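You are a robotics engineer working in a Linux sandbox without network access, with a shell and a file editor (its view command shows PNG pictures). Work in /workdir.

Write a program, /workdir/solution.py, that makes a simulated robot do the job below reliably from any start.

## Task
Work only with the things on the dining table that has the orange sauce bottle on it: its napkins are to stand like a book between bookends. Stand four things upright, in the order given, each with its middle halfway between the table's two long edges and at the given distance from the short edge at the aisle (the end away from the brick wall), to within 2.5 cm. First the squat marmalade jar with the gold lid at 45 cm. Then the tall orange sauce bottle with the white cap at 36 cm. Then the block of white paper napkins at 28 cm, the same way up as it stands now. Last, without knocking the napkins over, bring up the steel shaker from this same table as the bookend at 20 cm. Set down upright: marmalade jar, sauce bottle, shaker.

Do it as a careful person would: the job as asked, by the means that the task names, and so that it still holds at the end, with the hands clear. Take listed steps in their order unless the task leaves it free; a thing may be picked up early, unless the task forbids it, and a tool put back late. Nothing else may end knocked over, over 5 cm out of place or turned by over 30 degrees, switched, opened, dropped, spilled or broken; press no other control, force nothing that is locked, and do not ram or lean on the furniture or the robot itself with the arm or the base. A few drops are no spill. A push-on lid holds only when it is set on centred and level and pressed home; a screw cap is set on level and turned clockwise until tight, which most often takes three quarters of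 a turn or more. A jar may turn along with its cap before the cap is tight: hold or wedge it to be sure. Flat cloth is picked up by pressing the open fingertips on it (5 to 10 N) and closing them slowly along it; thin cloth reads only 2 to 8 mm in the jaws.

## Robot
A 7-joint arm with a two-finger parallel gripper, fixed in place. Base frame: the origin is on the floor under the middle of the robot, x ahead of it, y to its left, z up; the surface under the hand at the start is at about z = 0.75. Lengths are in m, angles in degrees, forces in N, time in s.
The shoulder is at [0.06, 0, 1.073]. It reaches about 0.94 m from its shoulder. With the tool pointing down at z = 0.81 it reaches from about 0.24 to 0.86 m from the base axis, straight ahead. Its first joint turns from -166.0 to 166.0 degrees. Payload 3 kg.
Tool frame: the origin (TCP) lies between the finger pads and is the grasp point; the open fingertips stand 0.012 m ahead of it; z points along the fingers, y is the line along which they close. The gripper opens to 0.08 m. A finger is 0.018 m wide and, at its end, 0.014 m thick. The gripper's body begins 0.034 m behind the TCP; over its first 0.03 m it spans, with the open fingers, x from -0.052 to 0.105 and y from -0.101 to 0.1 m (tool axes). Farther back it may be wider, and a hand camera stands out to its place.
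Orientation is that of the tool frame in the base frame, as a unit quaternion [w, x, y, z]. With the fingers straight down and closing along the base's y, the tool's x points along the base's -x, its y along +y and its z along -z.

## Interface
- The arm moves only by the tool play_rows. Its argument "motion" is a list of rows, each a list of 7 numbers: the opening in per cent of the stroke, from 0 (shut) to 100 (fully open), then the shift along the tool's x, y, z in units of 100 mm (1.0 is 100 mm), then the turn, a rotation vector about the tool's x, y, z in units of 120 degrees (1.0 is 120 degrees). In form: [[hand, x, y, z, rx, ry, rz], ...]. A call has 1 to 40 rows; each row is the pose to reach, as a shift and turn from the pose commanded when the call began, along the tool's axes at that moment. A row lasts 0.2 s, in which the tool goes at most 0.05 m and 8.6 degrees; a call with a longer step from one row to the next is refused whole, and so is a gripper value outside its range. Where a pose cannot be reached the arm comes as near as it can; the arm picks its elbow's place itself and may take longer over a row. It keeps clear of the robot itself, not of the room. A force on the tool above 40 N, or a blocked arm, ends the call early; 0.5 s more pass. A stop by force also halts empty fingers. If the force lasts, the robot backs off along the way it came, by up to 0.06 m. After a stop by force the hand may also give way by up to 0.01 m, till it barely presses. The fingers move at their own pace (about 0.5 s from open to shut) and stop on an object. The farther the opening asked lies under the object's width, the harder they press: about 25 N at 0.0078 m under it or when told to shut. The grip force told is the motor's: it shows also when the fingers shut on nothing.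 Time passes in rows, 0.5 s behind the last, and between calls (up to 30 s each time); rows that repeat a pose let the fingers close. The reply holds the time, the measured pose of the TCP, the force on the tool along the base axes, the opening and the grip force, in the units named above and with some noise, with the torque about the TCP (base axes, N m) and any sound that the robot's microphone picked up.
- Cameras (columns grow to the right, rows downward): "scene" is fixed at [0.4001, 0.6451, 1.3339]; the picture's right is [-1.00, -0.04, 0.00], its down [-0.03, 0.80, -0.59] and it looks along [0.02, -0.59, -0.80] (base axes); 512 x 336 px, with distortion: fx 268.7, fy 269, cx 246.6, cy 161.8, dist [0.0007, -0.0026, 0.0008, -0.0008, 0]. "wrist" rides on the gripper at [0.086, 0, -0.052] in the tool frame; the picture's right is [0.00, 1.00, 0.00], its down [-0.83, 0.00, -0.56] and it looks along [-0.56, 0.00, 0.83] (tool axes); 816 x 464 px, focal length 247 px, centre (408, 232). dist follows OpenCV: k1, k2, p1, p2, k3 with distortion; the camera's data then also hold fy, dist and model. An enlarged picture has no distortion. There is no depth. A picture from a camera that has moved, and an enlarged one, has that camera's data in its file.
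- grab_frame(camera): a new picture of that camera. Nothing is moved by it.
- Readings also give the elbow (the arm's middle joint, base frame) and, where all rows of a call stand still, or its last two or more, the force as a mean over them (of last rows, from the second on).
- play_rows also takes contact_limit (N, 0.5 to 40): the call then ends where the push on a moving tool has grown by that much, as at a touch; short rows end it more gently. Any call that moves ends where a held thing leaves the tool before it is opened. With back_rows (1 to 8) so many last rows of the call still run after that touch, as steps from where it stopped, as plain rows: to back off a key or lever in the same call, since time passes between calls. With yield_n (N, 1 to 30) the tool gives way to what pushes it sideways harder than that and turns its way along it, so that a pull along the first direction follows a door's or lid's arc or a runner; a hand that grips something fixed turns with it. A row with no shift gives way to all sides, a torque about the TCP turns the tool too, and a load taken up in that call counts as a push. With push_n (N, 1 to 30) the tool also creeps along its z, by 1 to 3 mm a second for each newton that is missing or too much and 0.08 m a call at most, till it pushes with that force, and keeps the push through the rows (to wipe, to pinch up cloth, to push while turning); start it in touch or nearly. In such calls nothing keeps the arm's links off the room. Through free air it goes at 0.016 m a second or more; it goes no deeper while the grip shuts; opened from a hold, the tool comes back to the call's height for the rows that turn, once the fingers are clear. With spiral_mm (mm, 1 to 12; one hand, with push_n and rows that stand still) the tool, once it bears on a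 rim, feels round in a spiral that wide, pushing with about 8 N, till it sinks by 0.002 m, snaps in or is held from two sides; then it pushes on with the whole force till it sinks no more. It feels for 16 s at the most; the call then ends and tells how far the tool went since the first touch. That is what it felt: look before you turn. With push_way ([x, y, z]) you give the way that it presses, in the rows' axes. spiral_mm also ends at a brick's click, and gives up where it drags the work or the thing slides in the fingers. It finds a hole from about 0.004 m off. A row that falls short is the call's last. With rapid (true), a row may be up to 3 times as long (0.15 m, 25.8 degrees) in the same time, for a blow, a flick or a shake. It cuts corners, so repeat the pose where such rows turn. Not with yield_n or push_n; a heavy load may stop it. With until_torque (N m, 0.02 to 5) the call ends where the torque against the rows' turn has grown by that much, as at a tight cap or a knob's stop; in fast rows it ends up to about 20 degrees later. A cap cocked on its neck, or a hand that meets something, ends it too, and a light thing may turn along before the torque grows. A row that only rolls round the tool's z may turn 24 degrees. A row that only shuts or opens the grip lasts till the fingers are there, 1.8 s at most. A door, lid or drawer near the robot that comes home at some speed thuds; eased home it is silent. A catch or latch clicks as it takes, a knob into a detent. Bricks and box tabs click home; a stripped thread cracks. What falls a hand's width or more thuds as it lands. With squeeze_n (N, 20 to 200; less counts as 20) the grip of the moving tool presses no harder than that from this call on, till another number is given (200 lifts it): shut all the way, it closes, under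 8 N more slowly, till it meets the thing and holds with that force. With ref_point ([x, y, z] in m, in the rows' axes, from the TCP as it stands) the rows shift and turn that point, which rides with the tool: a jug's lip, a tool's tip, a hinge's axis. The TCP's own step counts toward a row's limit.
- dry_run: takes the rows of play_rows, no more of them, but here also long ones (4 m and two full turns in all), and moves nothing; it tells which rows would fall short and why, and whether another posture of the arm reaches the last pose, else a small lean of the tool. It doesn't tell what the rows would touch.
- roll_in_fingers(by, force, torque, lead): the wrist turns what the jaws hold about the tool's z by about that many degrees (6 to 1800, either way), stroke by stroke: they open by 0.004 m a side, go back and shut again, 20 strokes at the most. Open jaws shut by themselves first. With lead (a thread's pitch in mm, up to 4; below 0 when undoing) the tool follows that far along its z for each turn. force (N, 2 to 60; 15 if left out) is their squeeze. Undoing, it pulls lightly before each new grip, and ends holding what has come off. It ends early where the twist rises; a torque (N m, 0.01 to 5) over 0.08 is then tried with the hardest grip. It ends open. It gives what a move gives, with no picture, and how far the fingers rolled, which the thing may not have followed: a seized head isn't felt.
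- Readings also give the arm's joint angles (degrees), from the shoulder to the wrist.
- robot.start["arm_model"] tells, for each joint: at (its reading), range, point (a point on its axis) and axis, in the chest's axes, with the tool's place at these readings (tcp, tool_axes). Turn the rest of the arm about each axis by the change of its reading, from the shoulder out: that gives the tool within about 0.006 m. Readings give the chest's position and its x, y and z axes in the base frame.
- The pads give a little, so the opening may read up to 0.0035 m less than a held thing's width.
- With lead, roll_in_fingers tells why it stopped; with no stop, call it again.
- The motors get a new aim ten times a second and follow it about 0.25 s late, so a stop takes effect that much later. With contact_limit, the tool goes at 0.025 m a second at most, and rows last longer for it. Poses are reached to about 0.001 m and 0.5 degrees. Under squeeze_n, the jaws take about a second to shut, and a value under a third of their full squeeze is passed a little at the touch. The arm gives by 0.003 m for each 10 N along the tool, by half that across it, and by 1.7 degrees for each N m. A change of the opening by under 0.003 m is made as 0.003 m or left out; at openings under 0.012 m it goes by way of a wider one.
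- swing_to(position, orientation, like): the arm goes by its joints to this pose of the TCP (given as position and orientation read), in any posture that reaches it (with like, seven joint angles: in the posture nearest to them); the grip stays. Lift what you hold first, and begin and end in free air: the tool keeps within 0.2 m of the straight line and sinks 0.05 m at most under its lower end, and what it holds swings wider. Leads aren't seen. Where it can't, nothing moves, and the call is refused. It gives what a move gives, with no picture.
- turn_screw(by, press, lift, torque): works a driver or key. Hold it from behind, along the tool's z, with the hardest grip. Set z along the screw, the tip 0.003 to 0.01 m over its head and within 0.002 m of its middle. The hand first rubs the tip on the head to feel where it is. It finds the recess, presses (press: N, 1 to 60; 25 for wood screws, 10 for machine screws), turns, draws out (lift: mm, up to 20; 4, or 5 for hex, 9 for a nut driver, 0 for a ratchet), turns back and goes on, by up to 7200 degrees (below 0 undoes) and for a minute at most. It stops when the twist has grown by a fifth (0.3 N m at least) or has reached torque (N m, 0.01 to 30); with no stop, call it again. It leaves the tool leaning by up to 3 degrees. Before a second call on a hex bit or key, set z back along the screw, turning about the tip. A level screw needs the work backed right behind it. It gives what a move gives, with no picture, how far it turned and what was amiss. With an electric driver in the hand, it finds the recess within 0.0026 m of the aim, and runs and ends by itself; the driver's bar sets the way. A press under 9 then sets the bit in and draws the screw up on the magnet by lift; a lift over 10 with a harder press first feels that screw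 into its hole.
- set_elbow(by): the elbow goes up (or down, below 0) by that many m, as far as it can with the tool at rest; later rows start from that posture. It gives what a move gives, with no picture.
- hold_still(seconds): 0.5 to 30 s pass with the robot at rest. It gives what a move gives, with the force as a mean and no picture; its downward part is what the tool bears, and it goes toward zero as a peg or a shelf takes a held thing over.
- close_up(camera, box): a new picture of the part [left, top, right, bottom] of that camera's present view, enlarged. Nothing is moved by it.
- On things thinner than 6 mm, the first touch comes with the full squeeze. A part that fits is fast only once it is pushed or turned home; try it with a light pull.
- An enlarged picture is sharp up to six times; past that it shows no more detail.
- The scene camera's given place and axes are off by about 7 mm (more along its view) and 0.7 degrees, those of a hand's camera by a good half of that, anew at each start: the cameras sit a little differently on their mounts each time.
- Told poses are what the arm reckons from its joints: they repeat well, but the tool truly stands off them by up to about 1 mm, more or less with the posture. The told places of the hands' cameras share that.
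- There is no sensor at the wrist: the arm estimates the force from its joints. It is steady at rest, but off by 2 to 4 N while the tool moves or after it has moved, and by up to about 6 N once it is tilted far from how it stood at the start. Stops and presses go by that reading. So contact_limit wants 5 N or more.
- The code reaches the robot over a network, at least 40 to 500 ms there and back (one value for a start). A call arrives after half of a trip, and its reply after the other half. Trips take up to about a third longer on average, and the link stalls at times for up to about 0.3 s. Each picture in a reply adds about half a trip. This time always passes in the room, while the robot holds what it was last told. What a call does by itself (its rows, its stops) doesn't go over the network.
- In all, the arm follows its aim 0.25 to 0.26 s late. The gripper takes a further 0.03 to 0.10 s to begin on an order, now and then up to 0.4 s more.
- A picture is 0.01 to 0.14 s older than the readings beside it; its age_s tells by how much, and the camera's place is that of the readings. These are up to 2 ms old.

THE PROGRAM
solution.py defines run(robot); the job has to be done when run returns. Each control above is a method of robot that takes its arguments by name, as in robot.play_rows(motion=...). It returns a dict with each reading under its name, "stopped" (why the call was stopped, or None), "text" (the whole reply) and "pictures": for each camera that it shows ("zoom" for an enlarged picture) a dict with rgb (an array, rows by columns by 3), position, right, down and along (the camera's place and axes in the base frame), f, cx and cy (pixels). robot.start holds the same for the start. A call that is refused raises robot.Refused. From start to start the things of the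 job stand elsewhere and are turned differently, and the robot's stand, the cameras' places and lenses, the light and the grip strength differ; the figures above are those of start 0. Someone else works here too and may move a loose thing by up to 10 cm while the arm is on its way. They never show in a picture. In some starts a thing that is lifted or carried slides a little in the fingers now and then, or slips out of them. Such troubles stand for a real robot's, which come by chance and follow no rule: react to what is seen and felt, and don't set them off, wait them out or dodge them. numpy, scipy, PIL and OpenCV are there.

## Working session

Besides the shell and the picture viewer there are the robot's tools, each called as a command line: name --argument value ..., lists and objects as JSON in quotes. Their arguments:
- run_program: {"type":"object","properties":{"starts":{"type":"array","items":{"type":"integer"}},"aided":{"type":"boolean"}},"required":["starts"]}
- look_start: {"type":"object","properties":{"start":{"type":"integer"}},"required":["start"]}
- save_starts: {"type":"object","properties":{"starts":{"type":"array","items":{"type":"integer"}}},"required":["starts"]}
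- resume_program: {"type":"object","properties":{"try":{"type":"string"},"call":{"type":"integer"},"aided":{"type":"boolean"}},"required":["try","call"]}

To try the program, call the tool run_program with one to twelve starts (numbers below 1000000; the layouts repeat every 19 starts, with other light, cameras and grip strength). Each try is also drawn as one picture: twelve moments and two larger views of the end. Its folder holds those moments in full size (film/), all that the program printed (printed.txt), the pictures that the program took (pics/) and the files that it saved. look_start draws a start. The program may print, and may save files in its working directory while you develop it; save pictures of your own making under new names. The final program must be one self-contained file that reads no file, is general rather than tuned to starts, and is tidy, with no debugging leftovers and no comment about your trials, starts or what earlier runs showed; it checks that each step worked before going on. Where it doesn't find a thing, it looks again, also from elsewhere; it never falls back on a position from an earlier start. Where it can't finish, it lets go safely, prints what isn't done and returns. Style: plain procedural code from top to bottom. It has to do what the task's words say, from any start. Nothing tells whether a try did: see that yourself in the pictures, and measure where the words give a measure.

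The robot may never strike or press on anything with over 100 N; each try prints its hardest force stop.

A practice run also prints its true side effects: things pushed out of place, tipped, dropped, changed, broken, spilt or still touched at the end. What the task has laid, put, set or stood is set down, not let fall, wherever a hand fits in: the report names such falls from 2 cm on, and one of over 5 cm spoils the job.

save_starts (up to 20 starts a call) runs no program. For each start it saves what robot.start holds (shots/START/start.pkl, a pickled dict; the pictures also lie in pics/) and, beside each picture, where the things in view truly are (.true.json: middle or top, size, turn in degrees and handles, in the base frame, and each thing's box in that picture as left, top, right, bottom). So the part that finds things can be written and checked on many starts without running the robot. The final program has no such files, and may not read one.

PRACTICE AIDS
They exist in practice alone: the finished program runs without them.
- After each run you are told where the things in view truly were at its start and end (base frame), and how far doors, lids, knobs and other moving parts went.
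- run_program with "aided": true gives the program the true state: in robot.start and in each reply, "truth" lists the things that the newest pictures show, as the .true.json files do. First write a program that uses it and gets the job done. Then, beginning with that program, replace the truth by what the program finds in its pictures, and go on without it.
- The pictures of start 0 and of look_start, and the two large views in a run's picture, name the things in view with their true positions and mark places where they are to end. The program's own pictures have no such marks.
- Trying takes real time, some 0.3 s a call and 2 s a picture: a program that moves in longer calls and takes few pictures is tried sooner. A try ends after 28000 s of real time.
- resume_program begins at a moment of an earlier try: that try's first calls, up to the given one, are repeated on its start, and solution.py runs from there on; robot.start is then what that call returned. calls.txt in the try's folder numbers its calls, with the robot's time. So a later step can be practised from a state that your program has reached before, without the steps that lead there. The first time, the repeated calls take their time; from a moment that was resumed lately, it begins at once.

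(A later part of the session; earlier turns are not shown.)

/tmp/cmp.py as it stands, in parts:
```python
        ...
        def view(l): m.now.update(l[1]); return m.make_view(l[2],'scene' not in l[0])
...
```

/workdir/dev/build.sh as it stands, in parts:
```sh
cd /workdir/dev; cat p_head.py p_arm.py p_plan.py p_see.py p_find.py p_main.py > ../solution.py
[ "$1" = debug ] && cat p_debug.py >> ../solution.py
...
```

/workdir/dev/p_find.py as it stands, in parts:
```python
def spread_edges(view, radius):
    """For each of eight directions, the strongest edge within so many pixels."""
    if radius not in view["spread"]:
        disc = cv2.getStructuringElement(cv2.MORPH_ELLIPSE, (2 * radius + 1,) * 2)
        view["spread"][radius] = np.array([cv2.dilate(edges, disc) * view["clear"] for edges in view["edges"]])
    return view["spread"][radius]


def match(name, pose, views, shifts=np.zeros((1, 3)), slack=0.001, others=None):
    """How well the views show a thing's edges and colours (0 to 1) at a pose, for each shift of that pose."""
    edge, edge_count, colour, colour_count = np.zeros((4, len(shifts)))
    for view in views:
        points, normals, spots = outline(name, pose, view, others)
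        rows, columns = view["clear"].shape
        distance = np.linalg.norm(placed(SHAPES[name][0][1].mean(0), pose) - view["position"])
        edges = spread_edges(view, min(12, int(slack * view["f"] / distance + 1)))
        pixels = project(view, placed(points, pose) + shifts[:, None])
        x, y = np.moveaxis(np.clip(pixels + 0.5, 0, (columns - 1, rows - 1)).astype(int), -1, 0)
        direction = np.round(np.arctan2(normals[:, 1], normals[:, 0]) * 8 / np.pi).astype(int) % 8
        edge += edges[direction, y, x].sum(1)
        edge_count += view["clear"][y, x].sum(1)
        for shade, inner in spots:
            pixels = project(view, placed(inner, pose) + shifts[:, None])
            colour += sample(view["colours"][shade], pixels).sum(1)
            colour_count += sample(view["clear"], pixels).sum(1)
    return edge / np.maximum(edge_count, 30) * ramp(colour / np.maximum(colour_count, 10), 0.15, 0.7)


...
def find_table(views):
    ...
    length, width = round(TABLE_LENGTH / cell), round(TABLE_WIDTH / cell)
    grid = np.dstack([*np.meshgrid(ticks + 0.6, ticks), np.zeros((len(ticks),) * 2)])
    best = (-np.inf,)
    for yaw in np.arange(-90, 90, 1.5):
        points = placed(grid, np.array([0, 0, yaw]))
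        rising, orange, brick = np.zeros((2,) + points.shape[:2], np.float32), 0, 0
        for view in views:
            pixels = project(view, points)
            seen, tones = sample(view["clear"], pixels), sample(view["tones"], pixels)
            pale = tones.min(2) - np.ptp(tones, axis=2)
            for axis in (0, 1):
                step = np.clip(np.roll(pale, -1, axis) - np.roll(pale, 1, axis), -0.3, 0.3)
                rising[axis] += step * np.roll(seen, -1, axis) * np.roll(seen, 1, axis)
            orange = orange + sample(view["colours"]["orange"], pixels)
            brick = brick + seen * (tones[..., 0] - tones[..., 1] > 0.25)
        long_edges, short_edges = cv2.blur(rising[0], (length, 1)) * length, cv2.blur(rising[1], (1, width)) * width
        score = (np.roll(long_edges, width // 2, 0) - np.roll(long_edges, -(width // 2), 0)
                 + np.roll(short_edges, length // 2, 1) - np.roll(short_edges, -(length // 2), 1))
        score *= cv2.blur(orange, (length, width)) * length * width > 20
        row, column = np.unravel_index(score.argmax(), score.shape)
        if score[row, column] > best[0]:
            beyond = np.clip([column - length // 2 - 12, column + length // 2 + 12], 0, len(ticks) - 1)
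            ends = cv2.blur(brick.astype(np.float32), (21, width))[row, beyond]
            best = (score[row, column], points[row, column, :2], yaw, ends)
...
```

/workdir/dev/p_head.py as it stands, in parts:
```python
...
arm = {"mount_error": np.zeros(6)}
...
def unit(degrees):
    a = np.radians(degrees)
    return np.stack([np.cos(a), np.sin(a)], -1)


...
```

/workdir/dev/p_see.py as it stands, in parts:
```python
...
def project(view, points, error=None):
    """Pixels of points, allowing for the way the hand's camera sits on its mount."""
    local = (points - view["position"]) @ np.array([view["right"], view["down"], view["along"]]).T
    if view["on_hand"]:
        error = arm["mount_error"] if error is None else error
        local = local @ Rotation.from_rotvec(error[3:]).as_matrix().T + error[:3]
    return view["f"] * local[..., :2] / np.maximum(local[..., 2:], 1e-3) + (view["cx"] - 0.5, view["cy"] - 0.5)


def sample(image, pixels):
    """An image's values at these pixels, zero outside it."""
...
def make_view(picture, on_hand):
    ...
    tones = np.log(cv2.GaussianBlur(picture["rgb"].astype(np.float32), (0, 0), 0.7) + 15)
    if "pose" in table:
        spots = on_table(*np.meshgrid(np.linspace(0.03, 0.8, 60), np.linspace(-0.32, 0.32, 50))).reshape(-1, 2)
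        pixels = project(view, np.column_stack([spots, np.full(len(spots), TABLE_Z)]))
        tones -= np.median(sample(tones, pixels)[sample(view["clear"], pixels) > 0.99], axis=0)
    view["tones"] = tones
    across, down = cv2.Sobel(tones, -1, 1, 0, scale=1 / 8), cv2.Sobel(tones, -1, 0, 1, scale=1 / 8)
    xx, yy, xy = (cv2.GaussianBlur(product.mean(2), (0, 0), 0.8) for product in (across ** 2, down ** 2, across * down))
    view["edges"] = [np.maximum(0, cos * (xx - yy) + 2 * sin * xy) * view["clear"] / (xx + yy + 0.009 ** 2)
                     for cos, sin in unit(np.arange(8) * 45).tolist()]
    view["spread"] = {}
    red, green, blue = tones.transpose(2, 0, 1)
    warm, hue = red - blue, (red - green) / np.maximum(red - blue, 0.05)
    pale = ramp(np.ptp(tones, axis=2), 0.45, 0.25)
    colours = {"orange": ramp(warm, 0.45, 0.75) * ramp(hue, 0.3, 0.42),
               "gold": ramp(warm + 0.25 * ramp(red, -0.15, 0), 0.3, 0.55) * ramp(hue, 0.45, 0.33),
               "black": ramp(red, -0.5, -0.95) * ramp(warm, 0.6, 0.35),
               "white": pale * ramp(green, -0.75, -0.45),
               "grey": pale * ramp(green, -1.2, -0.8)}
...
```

```bash
cd /workdir; ls -d runs/020*; for d in runs/020*; do echo "$d: $(ls $d | tr '\n' ' ')"; done; df -h /workdir /tmp | cat; du -sh runs; free -g; nproc; cat runs/020_start111/printed.txt; ls runs/020_start111/film
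```

```text
runs/020_start100
runs/020_start101
runs/020_start102
runs/020_start103
runs/020_start104
runs/020_start105
runs/020_start106
runs/020_start107
runs/020_start108
runs/020_start109
runs/020_start110
runs/020_start111
runs/020_start100: pics printed.txt solution.py 
runs/020_start101: pics printed.txt solution.py 
runs/020_start102: calls.txt film film.png pics printed.txt solution.py 
runs/020_start103: calls.txt film film.png pics printed.txt solution.py 
runs/020_start104: calls.txt film film.png pics printed.txt solution.py 
runs/020_start105: pics printed.txt solution.py 
runs/020_start106: pics printed.txt solution.py 
runs/020_start107: pics printed.txt solution.py 
runs/020_start108: calls.txt film film.png pics printed.txt solution.py 
runs/020_start109: calls.txt film film.png pics printed.txt solution.py 
runs/020_start110: pics printed.txt solution.py 
runs/020_start111: calls.txt film film.png pics printed.txt solution.py 
Filesystem      Size  Used Avail Use% Mounted on
/dev/vda        252G  7.0G   75G   9% /
/dev/vda        252G  7.0G   75G   9% /
5.5G	runs
               total        used        free      shared  buff/cache   available
Mem:               3           0           3           0           0           3
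Swap:              0           0           0
2
Carrying the bottle is broken off.
Carrying the napkins is broken off.
Carrying the napkins is broken off.
Done: jar at 45.1 cm, 0.2 cm off the middle.
Done: bottle at 35.9 cm, 0.0 cm off the middle.
Done: napkins at 28.0 cm, 0.0 cm off the middle.
Done: shaker at 19.9 cm, 0.0 cm off the middle.
00_0s.png
01_33s.png
02_61s.png
03_79s.png
04_98s.png
05_122s.png
06_158s.png
07_187s.png
08_222s.png
09_269s.png
10_332s.png
11_370s.png
```

View /workdir/runs/020_start111/film.png

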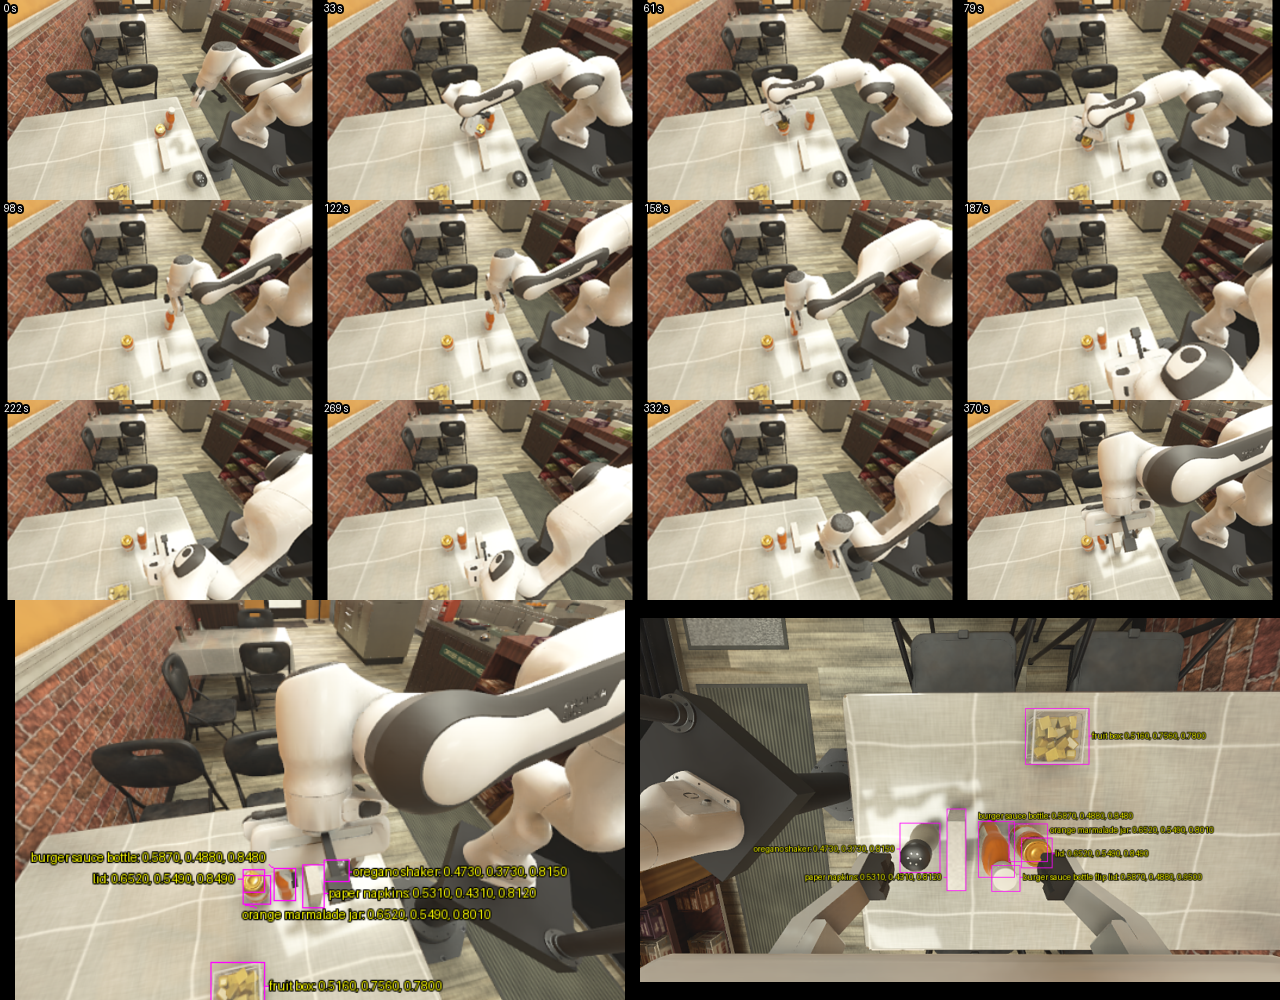

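```bash
cd /workdir/runs; for d in 020*; do echo "$d: pics $(ls $d/pics | grep -c png)  first $(stat -c %y $d/pics/$(ls -tr $d/pics | head -1) | cut -c12-19) last $(ls -tr $d/pics | tail -1) $(stat -c %y $d/pics/$(ls -tr $d/pics | tail -1) | cut -c12-19) printed $(stat -c '%y' $d/printed.txt | cut -c12-19) sol $(stat -c '%y' $d/solution.py | cut -c12-19)"; done; for s in 100 101 105 106 107 110; do echo "== $s"; cat 020_start$s/printed.txt; done
```

```text
020_start100: pics 6  first 00:00:00 last 000_scene.json 00:00:00 printed 09:32:42 sol 09:32:41
020_start101: pics 6  first 00:00:00 last 000_scene.json 00:00:00 printed 09:32:41 sol 09:32:41
020_start102: pics 61  first 00:00:00 last 000_scene.json 00:00:00 printed 09:57:03 sol 09:33:31
020_start103: pics 74  first 00:00:00 last 000_scene.json 00:00:00 printed 09:59:52 sol 09:33:29
020_start104: pics 58  first 00:00:00 last 000_scene.json 00:00:00 printed 09:57:34 sol 09:33:29
020_start105: pics 6  first 00:00:00 last 000_scene.json 00:00:00 printed 09:33:06 sol 09:33:05
020_start106: pics 6  first 00:00:00 last 000_scene.json 00:00:00 printed 09:33:07 sol 09:33:06
020_start107: pics 6  first 00:00:00 last 000_scene.json 00:00:00 printed 09:33:06 sol 09:33:06
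020_start108: pics 61  first 00:00:00 last 000_scene.json 00:00:00 printed 09:55:12 sol 09:32:41
020_start109: pics 76  first 00:00:00 last 000_scene.json 00:00:00 printed 10:01:25 sol 09:33:30
020_start110: pics 6  first 00:00:00 last 000_scene.json 00:00:00 printed 09:33:06 sol 09:33:06
020_start111: pics 83  first 00:00:00 last 000_scene.json 00:00:00 printed 09:59:15 sol 09:32:42
== 100
== 101
== 105
== 106
== 107
== 110
```

```bash
cd /workdir/runs; for s in 100 101 105 106 107 110; do echo "== $s: $(ls 020_start$s/pics | tr '\n' ' ')"; done; echo; ls 020_start102/pics | head -16 | tr '\n' ' '; head -14 020_start102/calls.txt | cut -c1-150; ls -l --time-style=full-iso 020_start100 020_start100/pics
```

```text
== 100: 000_scene.json 000_scene.png 000_wrist.json 000_wrist.png 003_wrist.json 003_wrist.png 006_wrist.json 006_wrist.png 008_wrist.json 008_wrist.png 011_wrist.json 011_wrist.png 
== 101: 000_scene.json 000_scene.png 000_wrist.json 000_wrist.png 003_wrist.json 003_wrist.png 006_wrist.json 006_wrist.png 008_wrist.json 008_wrist.png 011_wrist.json 011_wrist.png 
== 105: 000_scene.json 000_scene.png 000_wrist.json 000_wrist.png 002_wrist.json 002_wrist.png 005_wrist.json 005_wrist.png 007_wrist.json 007_wrist.png 010_wrist.json 010_wrist.png 
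== 106: 000_scene.json 000_scene.png 000_wrist.json 000_wrist.png 003_wrist.json 003_wrist.png 006_wrist.json 006_wrist.png 008_wrist.json 008_wrist.png 011_wrist.json 011_wrist.png 
== 107: 000_scene.json 000_scene.png 000_wrist.json 000_wrist.png 003_wrist.json 003_wrist.png 006_wrist.json 006_wrist.png 008_wrist.json 008_wrist.png 011_wrist.json 011_wrist.png 
== 110: 000_scene.json 000_scene.png 000_wrist.json 000_wrist.png 003_wrist.json 003_wrist.png 006_wrist.json 006_wrist.png 008_wrist.json 008_wrist.png 011_wrist.json 011_wrist.png 

000_scene.json 000_scene.png 000_wrist.json 000_wrist.png 003_wrist.json 003_wrist.png 006_wrist.json 006_wrist.png 008_wrist.json 008_wrist.png 012_wrist.json 012_wrist.png 015_wrist.json 015_wrist.png 017_wrist.json 017_wrist.png 1 2.4 s play_rows
2 3.8 s swing_to
3 3.9 s grab_frame
4 17.7 s swing_to
5 19.3 s grab_frame
6 22.2 s swing_to
7 22.8 s grab_frame
8 29.2 s swing_to
9 29.8 s grab_frame
10 64.1 s swing_to
11 64.7 s grab_frame
12 68.0 s play_rows
13 68.6 s grab_frame
14 71.1 s play_rows
020_start100:
total 52
drwxr-xr-x 2 agent agent  4096 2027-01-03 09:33:47.325786993 +0000 pics
-rw-r--r-- 1 agent agent     0 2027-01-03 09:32:42.177468742 +0000 printed.txt
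-rw-r--r-- 1 agent agent 48787 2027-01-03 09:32:41.796280503 +0000 solution.py

020_start100/pics:
total 2612
-rw-r--r-- 1 agent agent    276 1970-01-01 00:00:00.000000000 +0000 000_scene.json
-rw-r--r-- 1 agent agent 269508 1970-01-01 00:00:00.000000000 +0000 000_scene.png
-rw-r--r-- 1 agent agent    195 1970-01-01 00:00:00.000000000 +0000 000_wrist.json
-rw-r--r-- 1 agent agent 497433 1970-01-01 00:00:00.000000000 +0000 000_wrist.png
-rw-r--r-- 1 agent agent    196 1970-01-01 00:00:00.000000000 +0000 003_wrist.json
-rw-r--r-- 1 agent agent 490293 1970-01-01 00:00:00.000000000 +0000 003_wrist.png
-rw-r--r-- 1 agent agent    197 1970-01-01 00:00:00.000000000 +0000 006_wrist.json
-rw-r--r-- 1 agent agent 462773 1970-01-01 00:00:00.000000000 +0000 006_wrist.png
-rw-r--r-- 1 agent agent    197 1970-01-01 00:00:00.000000000 +0000 008_wrist.json
-rw-r--r-- 1 agent agent 462639 1970-01-01 00:00:00.000000000 +0000 008_wrist.png
-rw-r--r-- 1 agent agent    198 1970-01-01 00:00:00.000000000 +0000 011_wrist.json
-rw-r--r-- 1 agent agent 462577 1970-01-01 00:00:00.000000000 +0000 011_wrist.png
```

```bash
cd /workdir; cp solution.py /tmp/before_tidy.py; python - <<'E'
FILES=('p_head.py','p_arm.py','p_plan.py','p_see.py','p_find.py','p_main.py')
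def sub(a, b, files=FILES):
    hits=[f for f in files if a in open('dev/'+f).read()]
    assert len(hits)==1,(a,hits)
    s=open('dev/'+hits[0]).read(); assert s.count(a)==1,(a,s.count(a)); open('dev/'+hits[0],'w').write(s.replace(a,b))
sub('''    view["edges"] = [np.maximum(0, cos * (xx - yy) + 2 * sin * xy) * view["clear"] / (xx + yy + 0.009 ** 2)
                     for cos, sin in unit(np.arange(8) * 45).tolist()]
''','''    gain = 255 * view["clear"] / (xx + yy + 0.009 ** 2)
    view["edges"] = [np.clip(gain * (cos * (xx - yy) + 2 * sin * xy) + 0.5, 0, 255).astype(np.uint8)
                     for cos, sin in unit(np.arange(8) * 45).tolist()]
''')
sub('''    """For each of eight directions, the strongest edge within so many pixels."""''','''    """For each of eight directions, the strongest edge (0 to 255) within so many pixels."""''')
sub('''np.array([cv2.dilate(edges, disc) * view["clear"] for edges in view["edges"]])''','''np.array([cv2.dilate(edges, disc) for edges in view["edges"]]) * (view["clear"] > 0)''')
sub('''        edge += edges[direction, y, x].sum(1)
''','''        edge += edges[direction, y, x].sum(1) / 255
''')
E
sh dev/build.sh; python -B /tmp/mem.py; sed -e 's/^m.survey(None);/import cProfile; cProfile.run("m.survey(None)","\/tmp\/prof");/' -e 's/^m.find_table(first);/import cProfile; cProfile.run("m.find_table(first)","\/tmp\/prof0");/' /tmp/mem.py > /tmp/mem2.py; python -B /tmp/mem2.py >/dev/null; python -c "
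import pstats
for f in ('/tmp/prof0','/tmp/prof'): pstats.Stats(f).sort_stats('tottime').print_stats(9)" | grep -v '^$' | cut -c1-170
```

```text
1006 ../solution.py
import (77, 77, 0.5)
load (88, 110, 0.5)
views (166, 166, 0.7)
table (175, 175, 9.5)
views (221, 221, 9.7)
survey (245, 244, 20.2) [[1, 2, 3, 4, 5], [1, 2, 3, 4, 5], [1, 2, 3, 4, 5]]
{'pose': array([ 0.30594369,  0.20436406, 45.563948  ])} {'bottle': array([  0.62569276,   0.24023697, 137.61668371]), 'shaker': array([ 0.21102231,  0.45011882, 45.62605369]), 'napkins': array([  0.36576826,   0.54983759, 135.44262926]), 'jar': array([ 0.69312154,  0.33626589, 45.62605369]), 'fruit': array([0.4775616 , 0.72933768, 0.        ])}
plan jar (169, 244, 22.2)
plan bottle (169, 244, 22.7)
plan napkins (169, 244, 23.0)
plan shaker (169, 244, 24.4)
Sun Jan  3 10:04:26 2027    /tmp/prof0
         70488 function calls in 8.350 seconds
   Ordered by: internal time
   List reduced from 74 to 9 due to restriction <9>
   ncalls  tottime  percall  cumtime  percall filename:lineno(function)
     1080    5.049    0.005    5.049    0.005 {method 'reduce' of 'numpy.ufunc' objects}
      360    1.318    0.004    1.320    0.004 /workdir/solution.py:447(project)
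     1080    0.923    0.001    0.923    0.001 {remap}
      120    0.373    0.003    0.384    0.003 /workdir/solution.py:441(placed)
        1    0.182    0.182    8.350    8.350 /workdir/solution.py:693(find_table)
      372    0.086    0.000    0.086    0.000 {blur}
     1080    0.067    0.000    0.067    0.000 {built-in method numpy.asarray}
Sun Jan  3 10:04:38 2027    /tmp/prof
         3468225 function calls (3468205 primitive calls) in 11.946 seconds
   Ordered by: internal time
   List reduced from 171 to 9 due to restriction <9>
   ncalls  tottime  percall  cumtime  percall filename:lineno(function)
    38337    4.434    0.000    4.469    0.000 /workdir/solution.py:447(project)
      820    1.910    0.002   10.171    0.012 /workdir/solution.py:574(match)
    16512    0.669    0.000    0.669    0.000 {remap}
    41412    0.438    0.000    1.102    0.000 /workdir/solution.py:441(placed)
   138755    0.436    0.000    0.436    0.000 {method 'reduce' of 'numpy.ufunc' objects}
     3048    0.397    0.000    3.371    0.001 /workdir/solution.py:536(outline)
    84354    0.268    0.000    0.634    0.000 /workdir/solution.py:60(unit)
```

```bash
cd /workdir; python - <<'E'
FILES=('p_head.py','p_arm.py','p_plan.py','p_see.py','p_find.py','p_main.py')
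def sub(a, b, files=FILES):
    hits=[f for f in files if a in open('dev/'+f).read()]
    assert len(hits)==1,(a,hits)
    s=open('dev/'+hits[0]).read(); assert s.count(a)==1,(a,s.count(a)); open('dev/'+hits[0],'w').write(s.replace(a,b))
sub('''    local = (points - view["position"]) @ np.array([view["right"], view["down"], view["along"]]).T
    if view["on_hand"]:
        error = arm["mount_error"] if error is None else error
        local = local @ Rotation.from_rotvec(error[3:]).as_matrix().T + error[:3]
    return view["f"] * local[..., :2] / np.maximum(local[..., 2:], 1e-3) + (view["cx"] - 0.5, view["cy"] - 0.5)
''','''    error = (arm["mount_error"] if error is None else error) * view["on_hand"]
    axes = cv2.Rodrigues(error[3:])[0] @ np.array([view["right"], view["down"], view["along"]])
    right, down, along = axes @ points.reshape(-1, 3).T + (error[:3] - axes @ view["position"])[:, None]
    scale = view["f"] / np.maximum(along, 1e-3)
    pixels = np.column_stack([right * scale + (view["cx"] - 0.5), down * scale + (view["cy"] - 0.5)])
    return pixels.reshape(*points.shape[:-1], 2)
''')
sub('''            seen, tones = sample(view["clear"], pixels), sample(view["tones"], pixels)
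            pale = tones.min(2) - np.ptp(tones, axis=2)
''','''            seen = sample(view["clear"], pixels)
            red, green, blue = sample(view["tones"], pixels).transpose(2, 0, 1)
            pale = 2 * np.min([red, green, blue], 0) - np.max([red, green, blue], 0)
''')
sub('''            brick = brick + seen * (tones[..., 0] - tones[..., 1] > 0.25)
''','''            brick = brick + seen * (red - green > 0.25)
''')
E
sh dev/build.sh; python -B /tmp/mem.py; sed -i "s/for run in ('019_start58','019_start61')/for run in ('019_start58','019_start61','019_start52','019_start64','019_start66')/" /tmp/cmp.py; python -B /tmp/cmp.py; awk 'length>120{print FNR": "$0}' solution.py
```

```text
1008 ../solution.py
import (77, 77, 0.4)
load (88, 110, 0.5)
views (166, 166, 0.7)
table (173, 173, 5.9)
views (223, 222, 6.1)
survey (244, 243, 13.6) [[1, 2, 3, 4, 5], [1, 2, 3, 4, 5], [1, 2, 3, 4, 5]]
{'pose': array([ 0.30594369,  0.20436406, 45.563948  ])} {'bottle': array([  0.62569276,   0.24023697, 137.61668371]), 'shaker': array([ 0.21102231,  0.45011882, 45.62605369]), 'napkins': array([  0.36576826,   0.54983759, 135.44262926]), 'jar': array([ 0.69312154,  0.33626589, 45.62605369]), 'fruit': array([0.4775616 , 0.72933768, 0.        ])}
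plan jar (170, 243, 15.7)
plan bottle (170, 243, 16.2)
plan napkins (170, 243, 16.4)
plan shaker (170, 243, 17.9)
166 0.10384930918107216
```

```bash
cd /workdir; echo 'd=np.abs(res[0]-res[1]); i=np.argsort(-d)[:12]; print(np.c_[res[0][i],res[1][i]].round(4)); print("max diff among lengths", d[np.abs(res[0])<1.5].max())' >> /tmp/cmp.py; python -B /tmp/cmp.py; rm -rf runs/00[1-9]_*/pics runs/00[1-9]_*/film; du -sh runs
```

```text
166 0.10384930918107216
[[131.6089 131.5051]
 [135.0277 135.0108]
 [135.0277 135.0108]
 [ 45.0277  45.0108]
 [134.7425 134.7314]
 [  0.4176   0.4177]
 [  0.4491   0.4492]
 [  0.432    0.4319]
 [  0.2584   0.2583]
 [  0.269    0.2689]
 [  0.1716   0.1717]
 [  0.4815   0.4814]]
max diff among lengths 8.782724454092783e-05
4.2G	runs
```

run_program --starts '[214,215,216,217,218,219,220,221,222,223]' --aided false

```text
start 214: the program ran to its end; ended at 342 s after 198 calls; force stops 0; side effects: none; picture: runs/021_start214/film.png
truly, at the start (base frame, m): orange marmalade jar middle [0.704, -0.169, 0.801], turned -13.0 degrees; second dining table top [1.02, -0.12, 0.75], turned 0.0 degrees; burger sauce bottle middle [0.561, -0.306, 0.848], turned 90.0 degrees; paper napkins middle [0.699, 0.017, 0.812], turned 90.0 degrees; oregano shaker middle [0.52, 0.12, 0.815], turned 0.0 degrees; burger sauce bottle flip lid middle [0.561, -0.306, 0.95], turned to -0.0 degrees (shut 0.0, open 150.0); lid middle [0.704, -0.169, 0.849], turned -13.0 degrees
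truly, at the end (base frame, m): orange marmalade jar middle [0.847, -0.118, 0.801], turned -14.0 degrees; second dining table top [1.02, -0.12, 0.75], turned 0.0 degrees; burger sauce bottle middle [0.759, -0.119, 0.848], turned 91.0 degrees; paper napkins middle [0.679, -0.119, 0.812], turned 90.0 degrees; oregano shaker middle [0.6, -0.119, 0.815], turned 0.0 degrees; burger sauce bottle flip lid middle [0.759, -0.119, 0.95], turned to -0.0 degrees (shut 0.0, open 150.0); lid middle [0.847, -0.118, 0.849], turned -14.0 degrees; fruit box middle [0.9, 0.12, 0.78], turned 0.0 degrees
truly, parts that move: burger sauce bottle flip lid turns from 0 (shut) to 150 (open) degrees: -0 at the start, -0 to 0.3 on the way, -0 at the end
Carrying the bottle is broken off.
Carrying the napkins is broken off.
Carrying the napkins is broken off.
Done: jar at 44.9 cm, 0.2 cm off the middle.
Done: bottle at 36.0 cm, 0.0 cm off the middle.
Done: napkins at 28.0 cm, 0.0 cm off the middle.
Done: shaker at 20.1 cm, 0.1 cm off the middle.

start 215: the program ran to its end; ended at 240 s after 155 calls; force stops 0; side effects: none; picture: runs/021_start215/film.png
truly, at the start (base frame, m): orange marmalade jar middle [0.623, 0.337, 0.801], turned 23.0 degrees; second dining table top [0.7, 0.672, 0.75], turned 45.0 degrees; burger sauce bottle middle [0.372, 0.256, 0.848], turned 135.0 degrees; paper napkins middle [0.435, 0.374, 0.812], turned 135.0 degrees; oregano shaker middle [0.177, 0.488, 0.815], turned 45.0 degrees; burger sauce bottle flip lid middle [0.372, 0.256, 0.95], turned to -0.0 degrees (shut 0.0, open 150.0)
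truly, at the end (base frame, m): orange marmalade jar middle [0.58, 0.553, 0.801], turned 22.0 degrees; second dining table top [0.7, 0.672, 0.75], turned 45.0 degrees; burger sauce bottle middle [0.516, 0.488, 0.848], turned 134.0 degrees; paper napkins middle [0.462, 0.432, 0.812], turned 135.0 degrees; oregano shaker middle [0.403, 0.376, 0.815], turned 44.0 degrees; burger sauce bottle flip lid middle [0.516, 0.488, 0.95], turned to -0.0 degrees (shut 0.0, open 150.0); lid middle [0.58, 0.553, 0.849], turned 22.0 degrees; fruit box middle [0.445, 0.757, 0.78], turned 45.0 degrees
truly, parts that move: burger sauce bottle flip lid turns from 0 (shut) to 150 (open) degrees: -0 at the start, -0 to -0 on the way, -0 at the end
Done: jar at 45.1 cm, 0.0 cm off the middle.
Done: bottle at 36.0 cm, 0.0 cm off the middle.
Done: napkins at 28.2 cm, 0.2 cm off the middle.
Done: shaker at 20.1 cm, 0.1 cm off the middle.

start 216: the program ran to its end; ended at 217 s after 143 calls; force stops 0; side effects: none; picture: runs/021_start216/film.png
truly, at the start (base frame, m): orange marmalade jar middle [0.621, 0.257, 0.801], turned -124.0 degrees; second dining table top [0.7, 0.601, 0.75], turned 45.0 degrees; burger sauce bottle middle [0.433, 0.26, 0.848], turned 135.0 degrees; paper napkins middle [0.388, 0.407, 0.812], turned 135.0 degrees; oregano shaker middle [0.177, 0.417, 0.815], turned 45.0 degrees; burger sauce bottle flip lid middle [0.433, 0.26, 0.95], turned to -0.0 degrees (shut 0.0, open 150.0)
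truly, at the end (base frame, m): orange marmalade jar middle [0.581, 0.481, 0.801], turned -124.0 degrees; second dining table top [0.7, 0.601, 0.75], turned 45.0 degrees; burger sauce bottle middle [0.516, 0.416, 0.848], turned 139.0 degrees; paper napkins middle [0.46, 0.36, 0.812], turned 135.0 degrees; oregano shaker middle [0.403, 0.304, 0.815], turned 45.0 degrees; burger sauce bottle flip lid middle [0.516, 0.416, 0.95], turned to -0.0 degrees (shut 0.0, open 150.0); lid middle [0.581, 0.481, 0.849], turned -124.0 degrees; fruit box middle [0.445, 0.686, 0.78], turned 45.0 degrees
truly, parts that move: burger sauce bottle flip lid turns from 0 (shut) to 150 (open) degrees: -0 at the start, -0 to -0 on the way, -0 at the end
Done: jar at 45.1 cm, 0.1 cm off the middle.
Done: bottle at 35.9 cm, 0.1 cm off the middle.
Done: napkins at 28.0 cm, 0.1 cm off the middle.
Done: shaker at 20.0 cm, 0.0 cm off the middle.

start 217: the program ran to its end; ended at 339 s after 198 calls; force stops 0; side effects: none; picture: runs/021_start217/film.png
truly, at the start (base frame, m): orange marmalade jar middle [0.745, 0.385, 0.801], turned -42.0 degrees; second dining table top [0.771, 0.601, 0.75], turned 45.0 degrees; burger sauce bottle middle [0.558, 0.138, 0.848], turned 135.0 degrees; paper napkins middle [0.431, 0.4, 0.812], turned 135.0 degrees; oregano shaker middle [0.248, 0.417, 0.815], turned 45.0 degrees
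truly, at the end (base frame, m): orange marmalade jar middle [0.65, 0.481, 0.801], turned -42.0 degrees; second dining table top [0.771, 0.601, 0.75], turned 45.0 degrees; burger sauce bottle middle [0.587, 0.416, 0.848], turned 136.0 degrees; paper napkins middle [0.531, 0.359, 0.812], turned 135.0 degrees; oregano shaker middle [0.473, 0.305, 0.815], turned 40.0 degrees; burger sauce bottle flip lid middle [0.587, 0.417, 0.95], turned to -0.0 degrees (shut 0.0, open 150.0); lid middle [0.65, 0.481, 0.849], turned -42.0 degrees; fruit box middle [0.516, 0.686, 0.78], turned 45.0 degrees
truly, parts that move: burger sauce bottle flip lid turns from 0 (shut) to 150 (open) degrees: -0 at the start, -0 to -0 on the way, -0 at the end
Carrying the shaker is broken off.
Carrying the shaker is broken off.
Done: jar at 45.1 cm, 0.1 cm off the middle.
Done: bottle at 36.0 cm, 0.1 cm off the middle.
Done: napkins at 28.0 cm, 0.1 cm off the middle.
Done: shaker at 20.1 cm, 0.1 cm off the middle.

start 218: the program ran to its end; ended at 238 s after 140 calls; force stops 0; side effects: none; picture: runs/021_start218/film.png
truly, at the start (base frame, m): orange marmalade jar middle [0.749, 0.351, 0.801], turned 40.0 degrees; second dining table top [0.771, 0.601, 0.75], turned 45.0 degrees; burger sauce bottle middle [0.537, 0.219, 0.848], turned 135.0 degrees; paper napkins middle [0.455, 0.405, 0.812], turned 135.0 degrees; oregano shaker middle [0.247, 0.417, 0.815], turned 45.0 degrees; burger sauce bottle flip lid middle [0.538, 0.219, 0.95], turned to -0.0 degrees (shut 0.0, open 150.0); lid middle [0.749, 0.351, 0.849], turned 40.0 degrees
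truly, at the end (base frame, m): orange marmalade jar middle [0.648, 0.481, 0.801], turned 41.0 degrees; second dining table top [0.771, 0.601, 0.75], turned 45.0 degrees; burger sauce bottle middle [0.588, 0.418, 0.848], turned 133.0 degrees; paper napkins middle [0.528, 0.363, 0.812], turned 135.0 degrees; oregano shaker middle [0.475, 0.305, 0.815], turned 46.0 degrees; burger sauce bottle flip lid middle [0.588, 0.419, 0.95], turned to -0.0 degrees (shut 0.0, open 150.0); lid middle [0.648, 0.481, 0.849], turned 41.0 degrees; fruit box middle [0.516, 0.686, 0.78], turned 45.0 degrees
truly, parts that move: burger sauce bottle flip lid turns from 0 (shut) to 150 (open) degrees: -0 at the start, -0 to -0 on the way, -0 at the end
Done: jar at 44.9 cm, 0.1 cm off the middle.
Done: bottle at 36.2 cm, 0.0 cm off the middle.
Done: napkins at 28.0 cm, 0.2 cm off the middle.
Done: shaker at 20.3 cm, 0.0 cm off the middle.

start 219: the program ran to its end; ended at 244 s after 137 calls; force stops 0; side effects: none; picture: runs/021_start219/film.png
truly, at the start (base frame, m): orange marmalade jar middle [0.655, 0.365, 0.801], turned 163.0 degrees; second dining table top [0.771, 0.601, 0.75], turned 45.0 degrees; burger sauce bottle middle [0.604, 0.27, 0.848], turned 135.0 degrees; paper napkins middle [0.479, 0.505, 0.812], turned 135.0 degrees; oregano shaker middle [0.247, 0.417, 0.815], turned 45.0 degrees; burger sauce bottle flip lid middle [0.604, 0.27, 0.95], turned to -0.0 degrees (shut 0.0, open 150.0); lid middle [0.655, 0.365, 0.849], turned 163.0 degrees
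truly, at the end (base frame, m): orange marmalade jar middle [0.65, 0.481, 0.801], turned 147.0 degrees; second dining table top [0.771, 0.601, 0.75], turned 45.0 degrees; burger sauce bottle middle [0.589, 0.417, 0.848], turned 138.0 degrees; paper napkins middle [0.532, 0.36, 0.812], turned 135.0 degrees; oregano shaker middle [0.475, 0.304, 0.815], turned 45.0 degrees; burger sauce bottle flip lid middle [0.589, 0.418, 0.95], turned to -0.0 degrees (shut 0.0, open 150.0); lid middle [0.65, 0.481, 0.849], turned 147.0 degrees; fruit box middle [0.516, 0.686, 0.78], turned 45.0 degrees
truly, parts that move: burger sauce bottle flip lid turns from 0 (shut) to 150 (open) degrees: -0 at the start, -0 to -0 on the way, -0 at the end
Done: jar at 45.0 cm, 0.1 cm off the middle.
Done: bottle at 36.1 cm, 0.1 cm off the middle.
Done: napkins at 28.1 cm, 0.1 cm off the middle.
Done: shaker at 20.1 cm, 0.0 cm off the middle.

start 220: the program ran to its end; ended at 265 s after 144 calls; force stops 0; side effects: none; picture: runs/021_start220/film.png
truly, at the start (base frame, m): orange marmalade jar middle [0.624, 0.226, 0.801], turned -145.0 degrees; second dining table top [0.7, 0.601, 0.75], turned 45.0 degrees; burger sauce bottle middle [0.522, 0.297, 0.848], turned 135.0 degrees; paper napkins middle [0.396, 0.508, 0.812], turned 135.0 degrees; oregano shaker middle [0.177, 0.417, 0.815], turned 45.0 degrees; burger sauce bottle flip lid middle [0.522, 0.297, 0.95], turned to -0.0 degrees (shut 0.0, open 150.0)
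truly, at the end (base frame, m): orange marmalade jar middle [0.582, 0.481, 0.801], turned -146.0 degrees; second dining table top [0.7, 0.601, 0.75], turned 45.0 degrees; burger sauce bottle middle [0.518, 0.418, 0.848], turned 131.0 degrees; paper napkins middle [0.46, 0.36, 0.812], turned 135.0 degrees; oregano shaker middle [0.404, 0.304, 0.815], turned 45.0 degrees; burger sauce bottle flip lid middle [0.518, 0.418, 0.95], turned to -0.0 degrees (shut 0.0, open 150.0); lid middle [0.582, 0.481, 0.849], turned -146.0 degrees; fruit box middle [0.445, 0.686, 0.78], turned 45.0 degrees
truly, parts that move: burger sauce bottle flip lid turns from 0 (shut) to 150 (open) degrees: -0 at the start, -0 to -0 on the way, -0 at the end
Done: jar at 45.1 cm, 0.1 cm off the middle.
Done: bottle at 36.1 cm, 0.1 cm off the middle.
Done: napkins at 28.0 cm, 0.0 cm off the middle.
Done: shaker at 20.0 cm, 0.0 cm off the middle.

start 221: the program ran to its end; ended at 249 s after 137 calls; force stops 0; side effects: none; picture: runs/021_start221/film.png
truly, at the start (base frame, m): orange marmalade jar middle [0.72, 0.429, 0.801], turned -130.0 degrees; second dining table top [0.665, 0.636, 0.75], turned 45.0 degrees; burger sauce bottle middle [0.431, 0.325, 0.848], turned 135.0 degrees; paper napkins middle [0.346, 0.462, 0.812], turned 135.0 degrees; oregano shaker middle [0.141, 0.453, 0.815], turned 45.0 degrees; burger sauce bottle flip lid middle [0.431, 0.325, 0.95], turned to -0.0 degrees (shut 0.0, open 150.0)
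truly, at the end (base frame, m): orange marmalade jar middle [0.546, 0.514, 0.801], turned -131.0 degrees; second dining table top [0.665, 0.636, 0.75], turned 45.0 degrees; burger sauce bottle middle [0.48, 0.452, 0.848], turned 138.0 degrees; paper napkins middle [0.425, 0.394, 0.812], turned 135.0 degrees; oregano shaker middle [0.368, 0.339, 0.815], turned 45.0 degrees; burger sauce bottle flip lid middle [0.481, 0.452, 0.95], turned to -0.0 degrees (shut 0.0, open 150.0); lid middle [0.546, 0.514, 0.849], turned -131.0 degrees; fruit box middle [0.41, 0.721, 0.78], turned 45.0 degrees
truly, parts that move: burger sauce bottle flip lid turns from 0 (shut) to 150 (open) degrees: -0 at the start, -0 to -0 on the way, -0 at the end
Done: jar at 45.0 cm, 0.1 cm off the middle.
Done: bottle at 35.9 cm, 0.1 cm off the middle.
Done: napkins at 27.9 cm, 0.1 cm off the middle.
Done: shaker at 20.1 cm, 0.0 cm off the middle.

start 222: the program ran to its end; ended at 259 s after 159 calls; force stops 0; side effects: none; picture: runs/021_start222/film.png
truly, at the start (base frame, m): orange marmalade jar middle [0.753, 0.481, 0.801], turned -157.0 degrees; second dining table top [0.7, 0.672, 0.75], turned 45.0 degrees; burger sauce bottle middle [0.576, 0.242, 0.848], turned 135.0 degrees; paper napkins middle [0.367, 0.5, 0.812], turned 135.0 degrees; oregano shaker middle [0.177, 0.488, 0.815], turned 45.0 degrees; burger sauce bottle flip lid middle [0.577, 0.243, 0.95], turned to -0.0 degrees (shut 0.0, open 150.0); lid middle [0.753, 0.481, 0.849], turned -157.0 degrees
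truly, at the end (base frame, m): orange marmalade jar middle [0.579, 0.55, 0.801], turned -157.0 degrees; second dining table top [0.7, 0.672, 0.75], turned 45.0 degrees; burger sauce bottle middle [0.516, 0.488, 0.848], turned 136.0 degrees; paper napkins middle [0.46, 0.432, 0.812], turned 135.0 degrees; oregano shaker middle [0.404, 0.376, 0.815], turned 52.0 degrees; burger sauce bottle flip lid middle [0.517, 0.488, 0.95], turned to -0.0 degrees (shut 0.0, open 150.0); lid middle [0.579, 0.55, 0.849], turned -157.0 degrees; fruit box middle [0.446, 0.757, 0.78], turned 45.0 degrees
truly, parts that move: burger sauce bottle flip lid turns from 0 (shut) to 150 (open) degrees: -0 at the start, -0 to -0 on the way, -0 at the end
Carrying the shaker is broken off.
Done: jar at 44.9 cm, 0.0 cm off the middle.
Done: bottle at 36.0 cm, 0.0 cm off the middle.
Done: napkins at 28.1 cm, 0.0 cm off the middle.
Done: shaker at 20.2 cm, 0.1 cm off the middle.

start 223: the program ran to its end; ended at 274 s after 165 calls; force stops 0; side effects: none; picture: runs/021_start223/film.png
truly, at the start (base frame, m): orange marmalade jar middle [0.726, 0.288, 0.801], turned 53.0 degrees; second dining table top [0.771, 0.601, 0.75], turned 45.0 degrees; burger sauce bottle middle [0.55, 0.182, 0.848], turned 135.0 degrees; paper napkins middle [0.417, 0.394, 0.812], turned 135.0 degrees; oregano shaker middle [0.248, 0.417, 0.815], turned 45.0 degrees; burger sauce bottle flip lid middle [0.55, 0.183, 0.95], turned to -0.0 degrees (shut 0.0, open 150.0); lid middle [0.726, 0.288, 0.849], turned 53.0 degrees; fruit box middle [0.516, 0.686, 0.78], turned 45.0 degrees
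truly, at the end (base frame, m): orange marmalade jar middle [0.651, 0.48, 0.801], turned 52.0 degrees; second dining table top [0.771, 0.601, 0.75], turned 45.0 degrees; burger sauce bottle middle [0.586, 0.416, 0.848], turned 135.0 degrees; paper napkins middle [0.531, 0.36, 0.812], turned 135.0 degrees; oregano shaker middle [0.473, 0.303, 0.815], turned 45.0 degrees; burger sauce bottle flip lid middle [0.587, 0.417, 0.95], turned to -0.0 degrees (shut 0.0, open 150.0); lid middle [0.651, 0.48, 0.849], turned 52.0 degrees; fruit box middle [0.516, 0.686, 0.78], turned 45.0 degrees
truly, parts that move: burger sauce bottle flip lid turns from 0 (shut) to 150 (open) degrees: -0 at the start, -0 to -0 on the way, -0 at the end
Done: jar at 45.1 cm, 0.1 cm off the middle.
Done: bottle at 36.0 cm, 0.0 cm off the middle.
Done: napkins at 28.0 cm, 0.2 cm off the middle.
Done: shaker at 20.0 cm, 0.0 cm off the middle.
```

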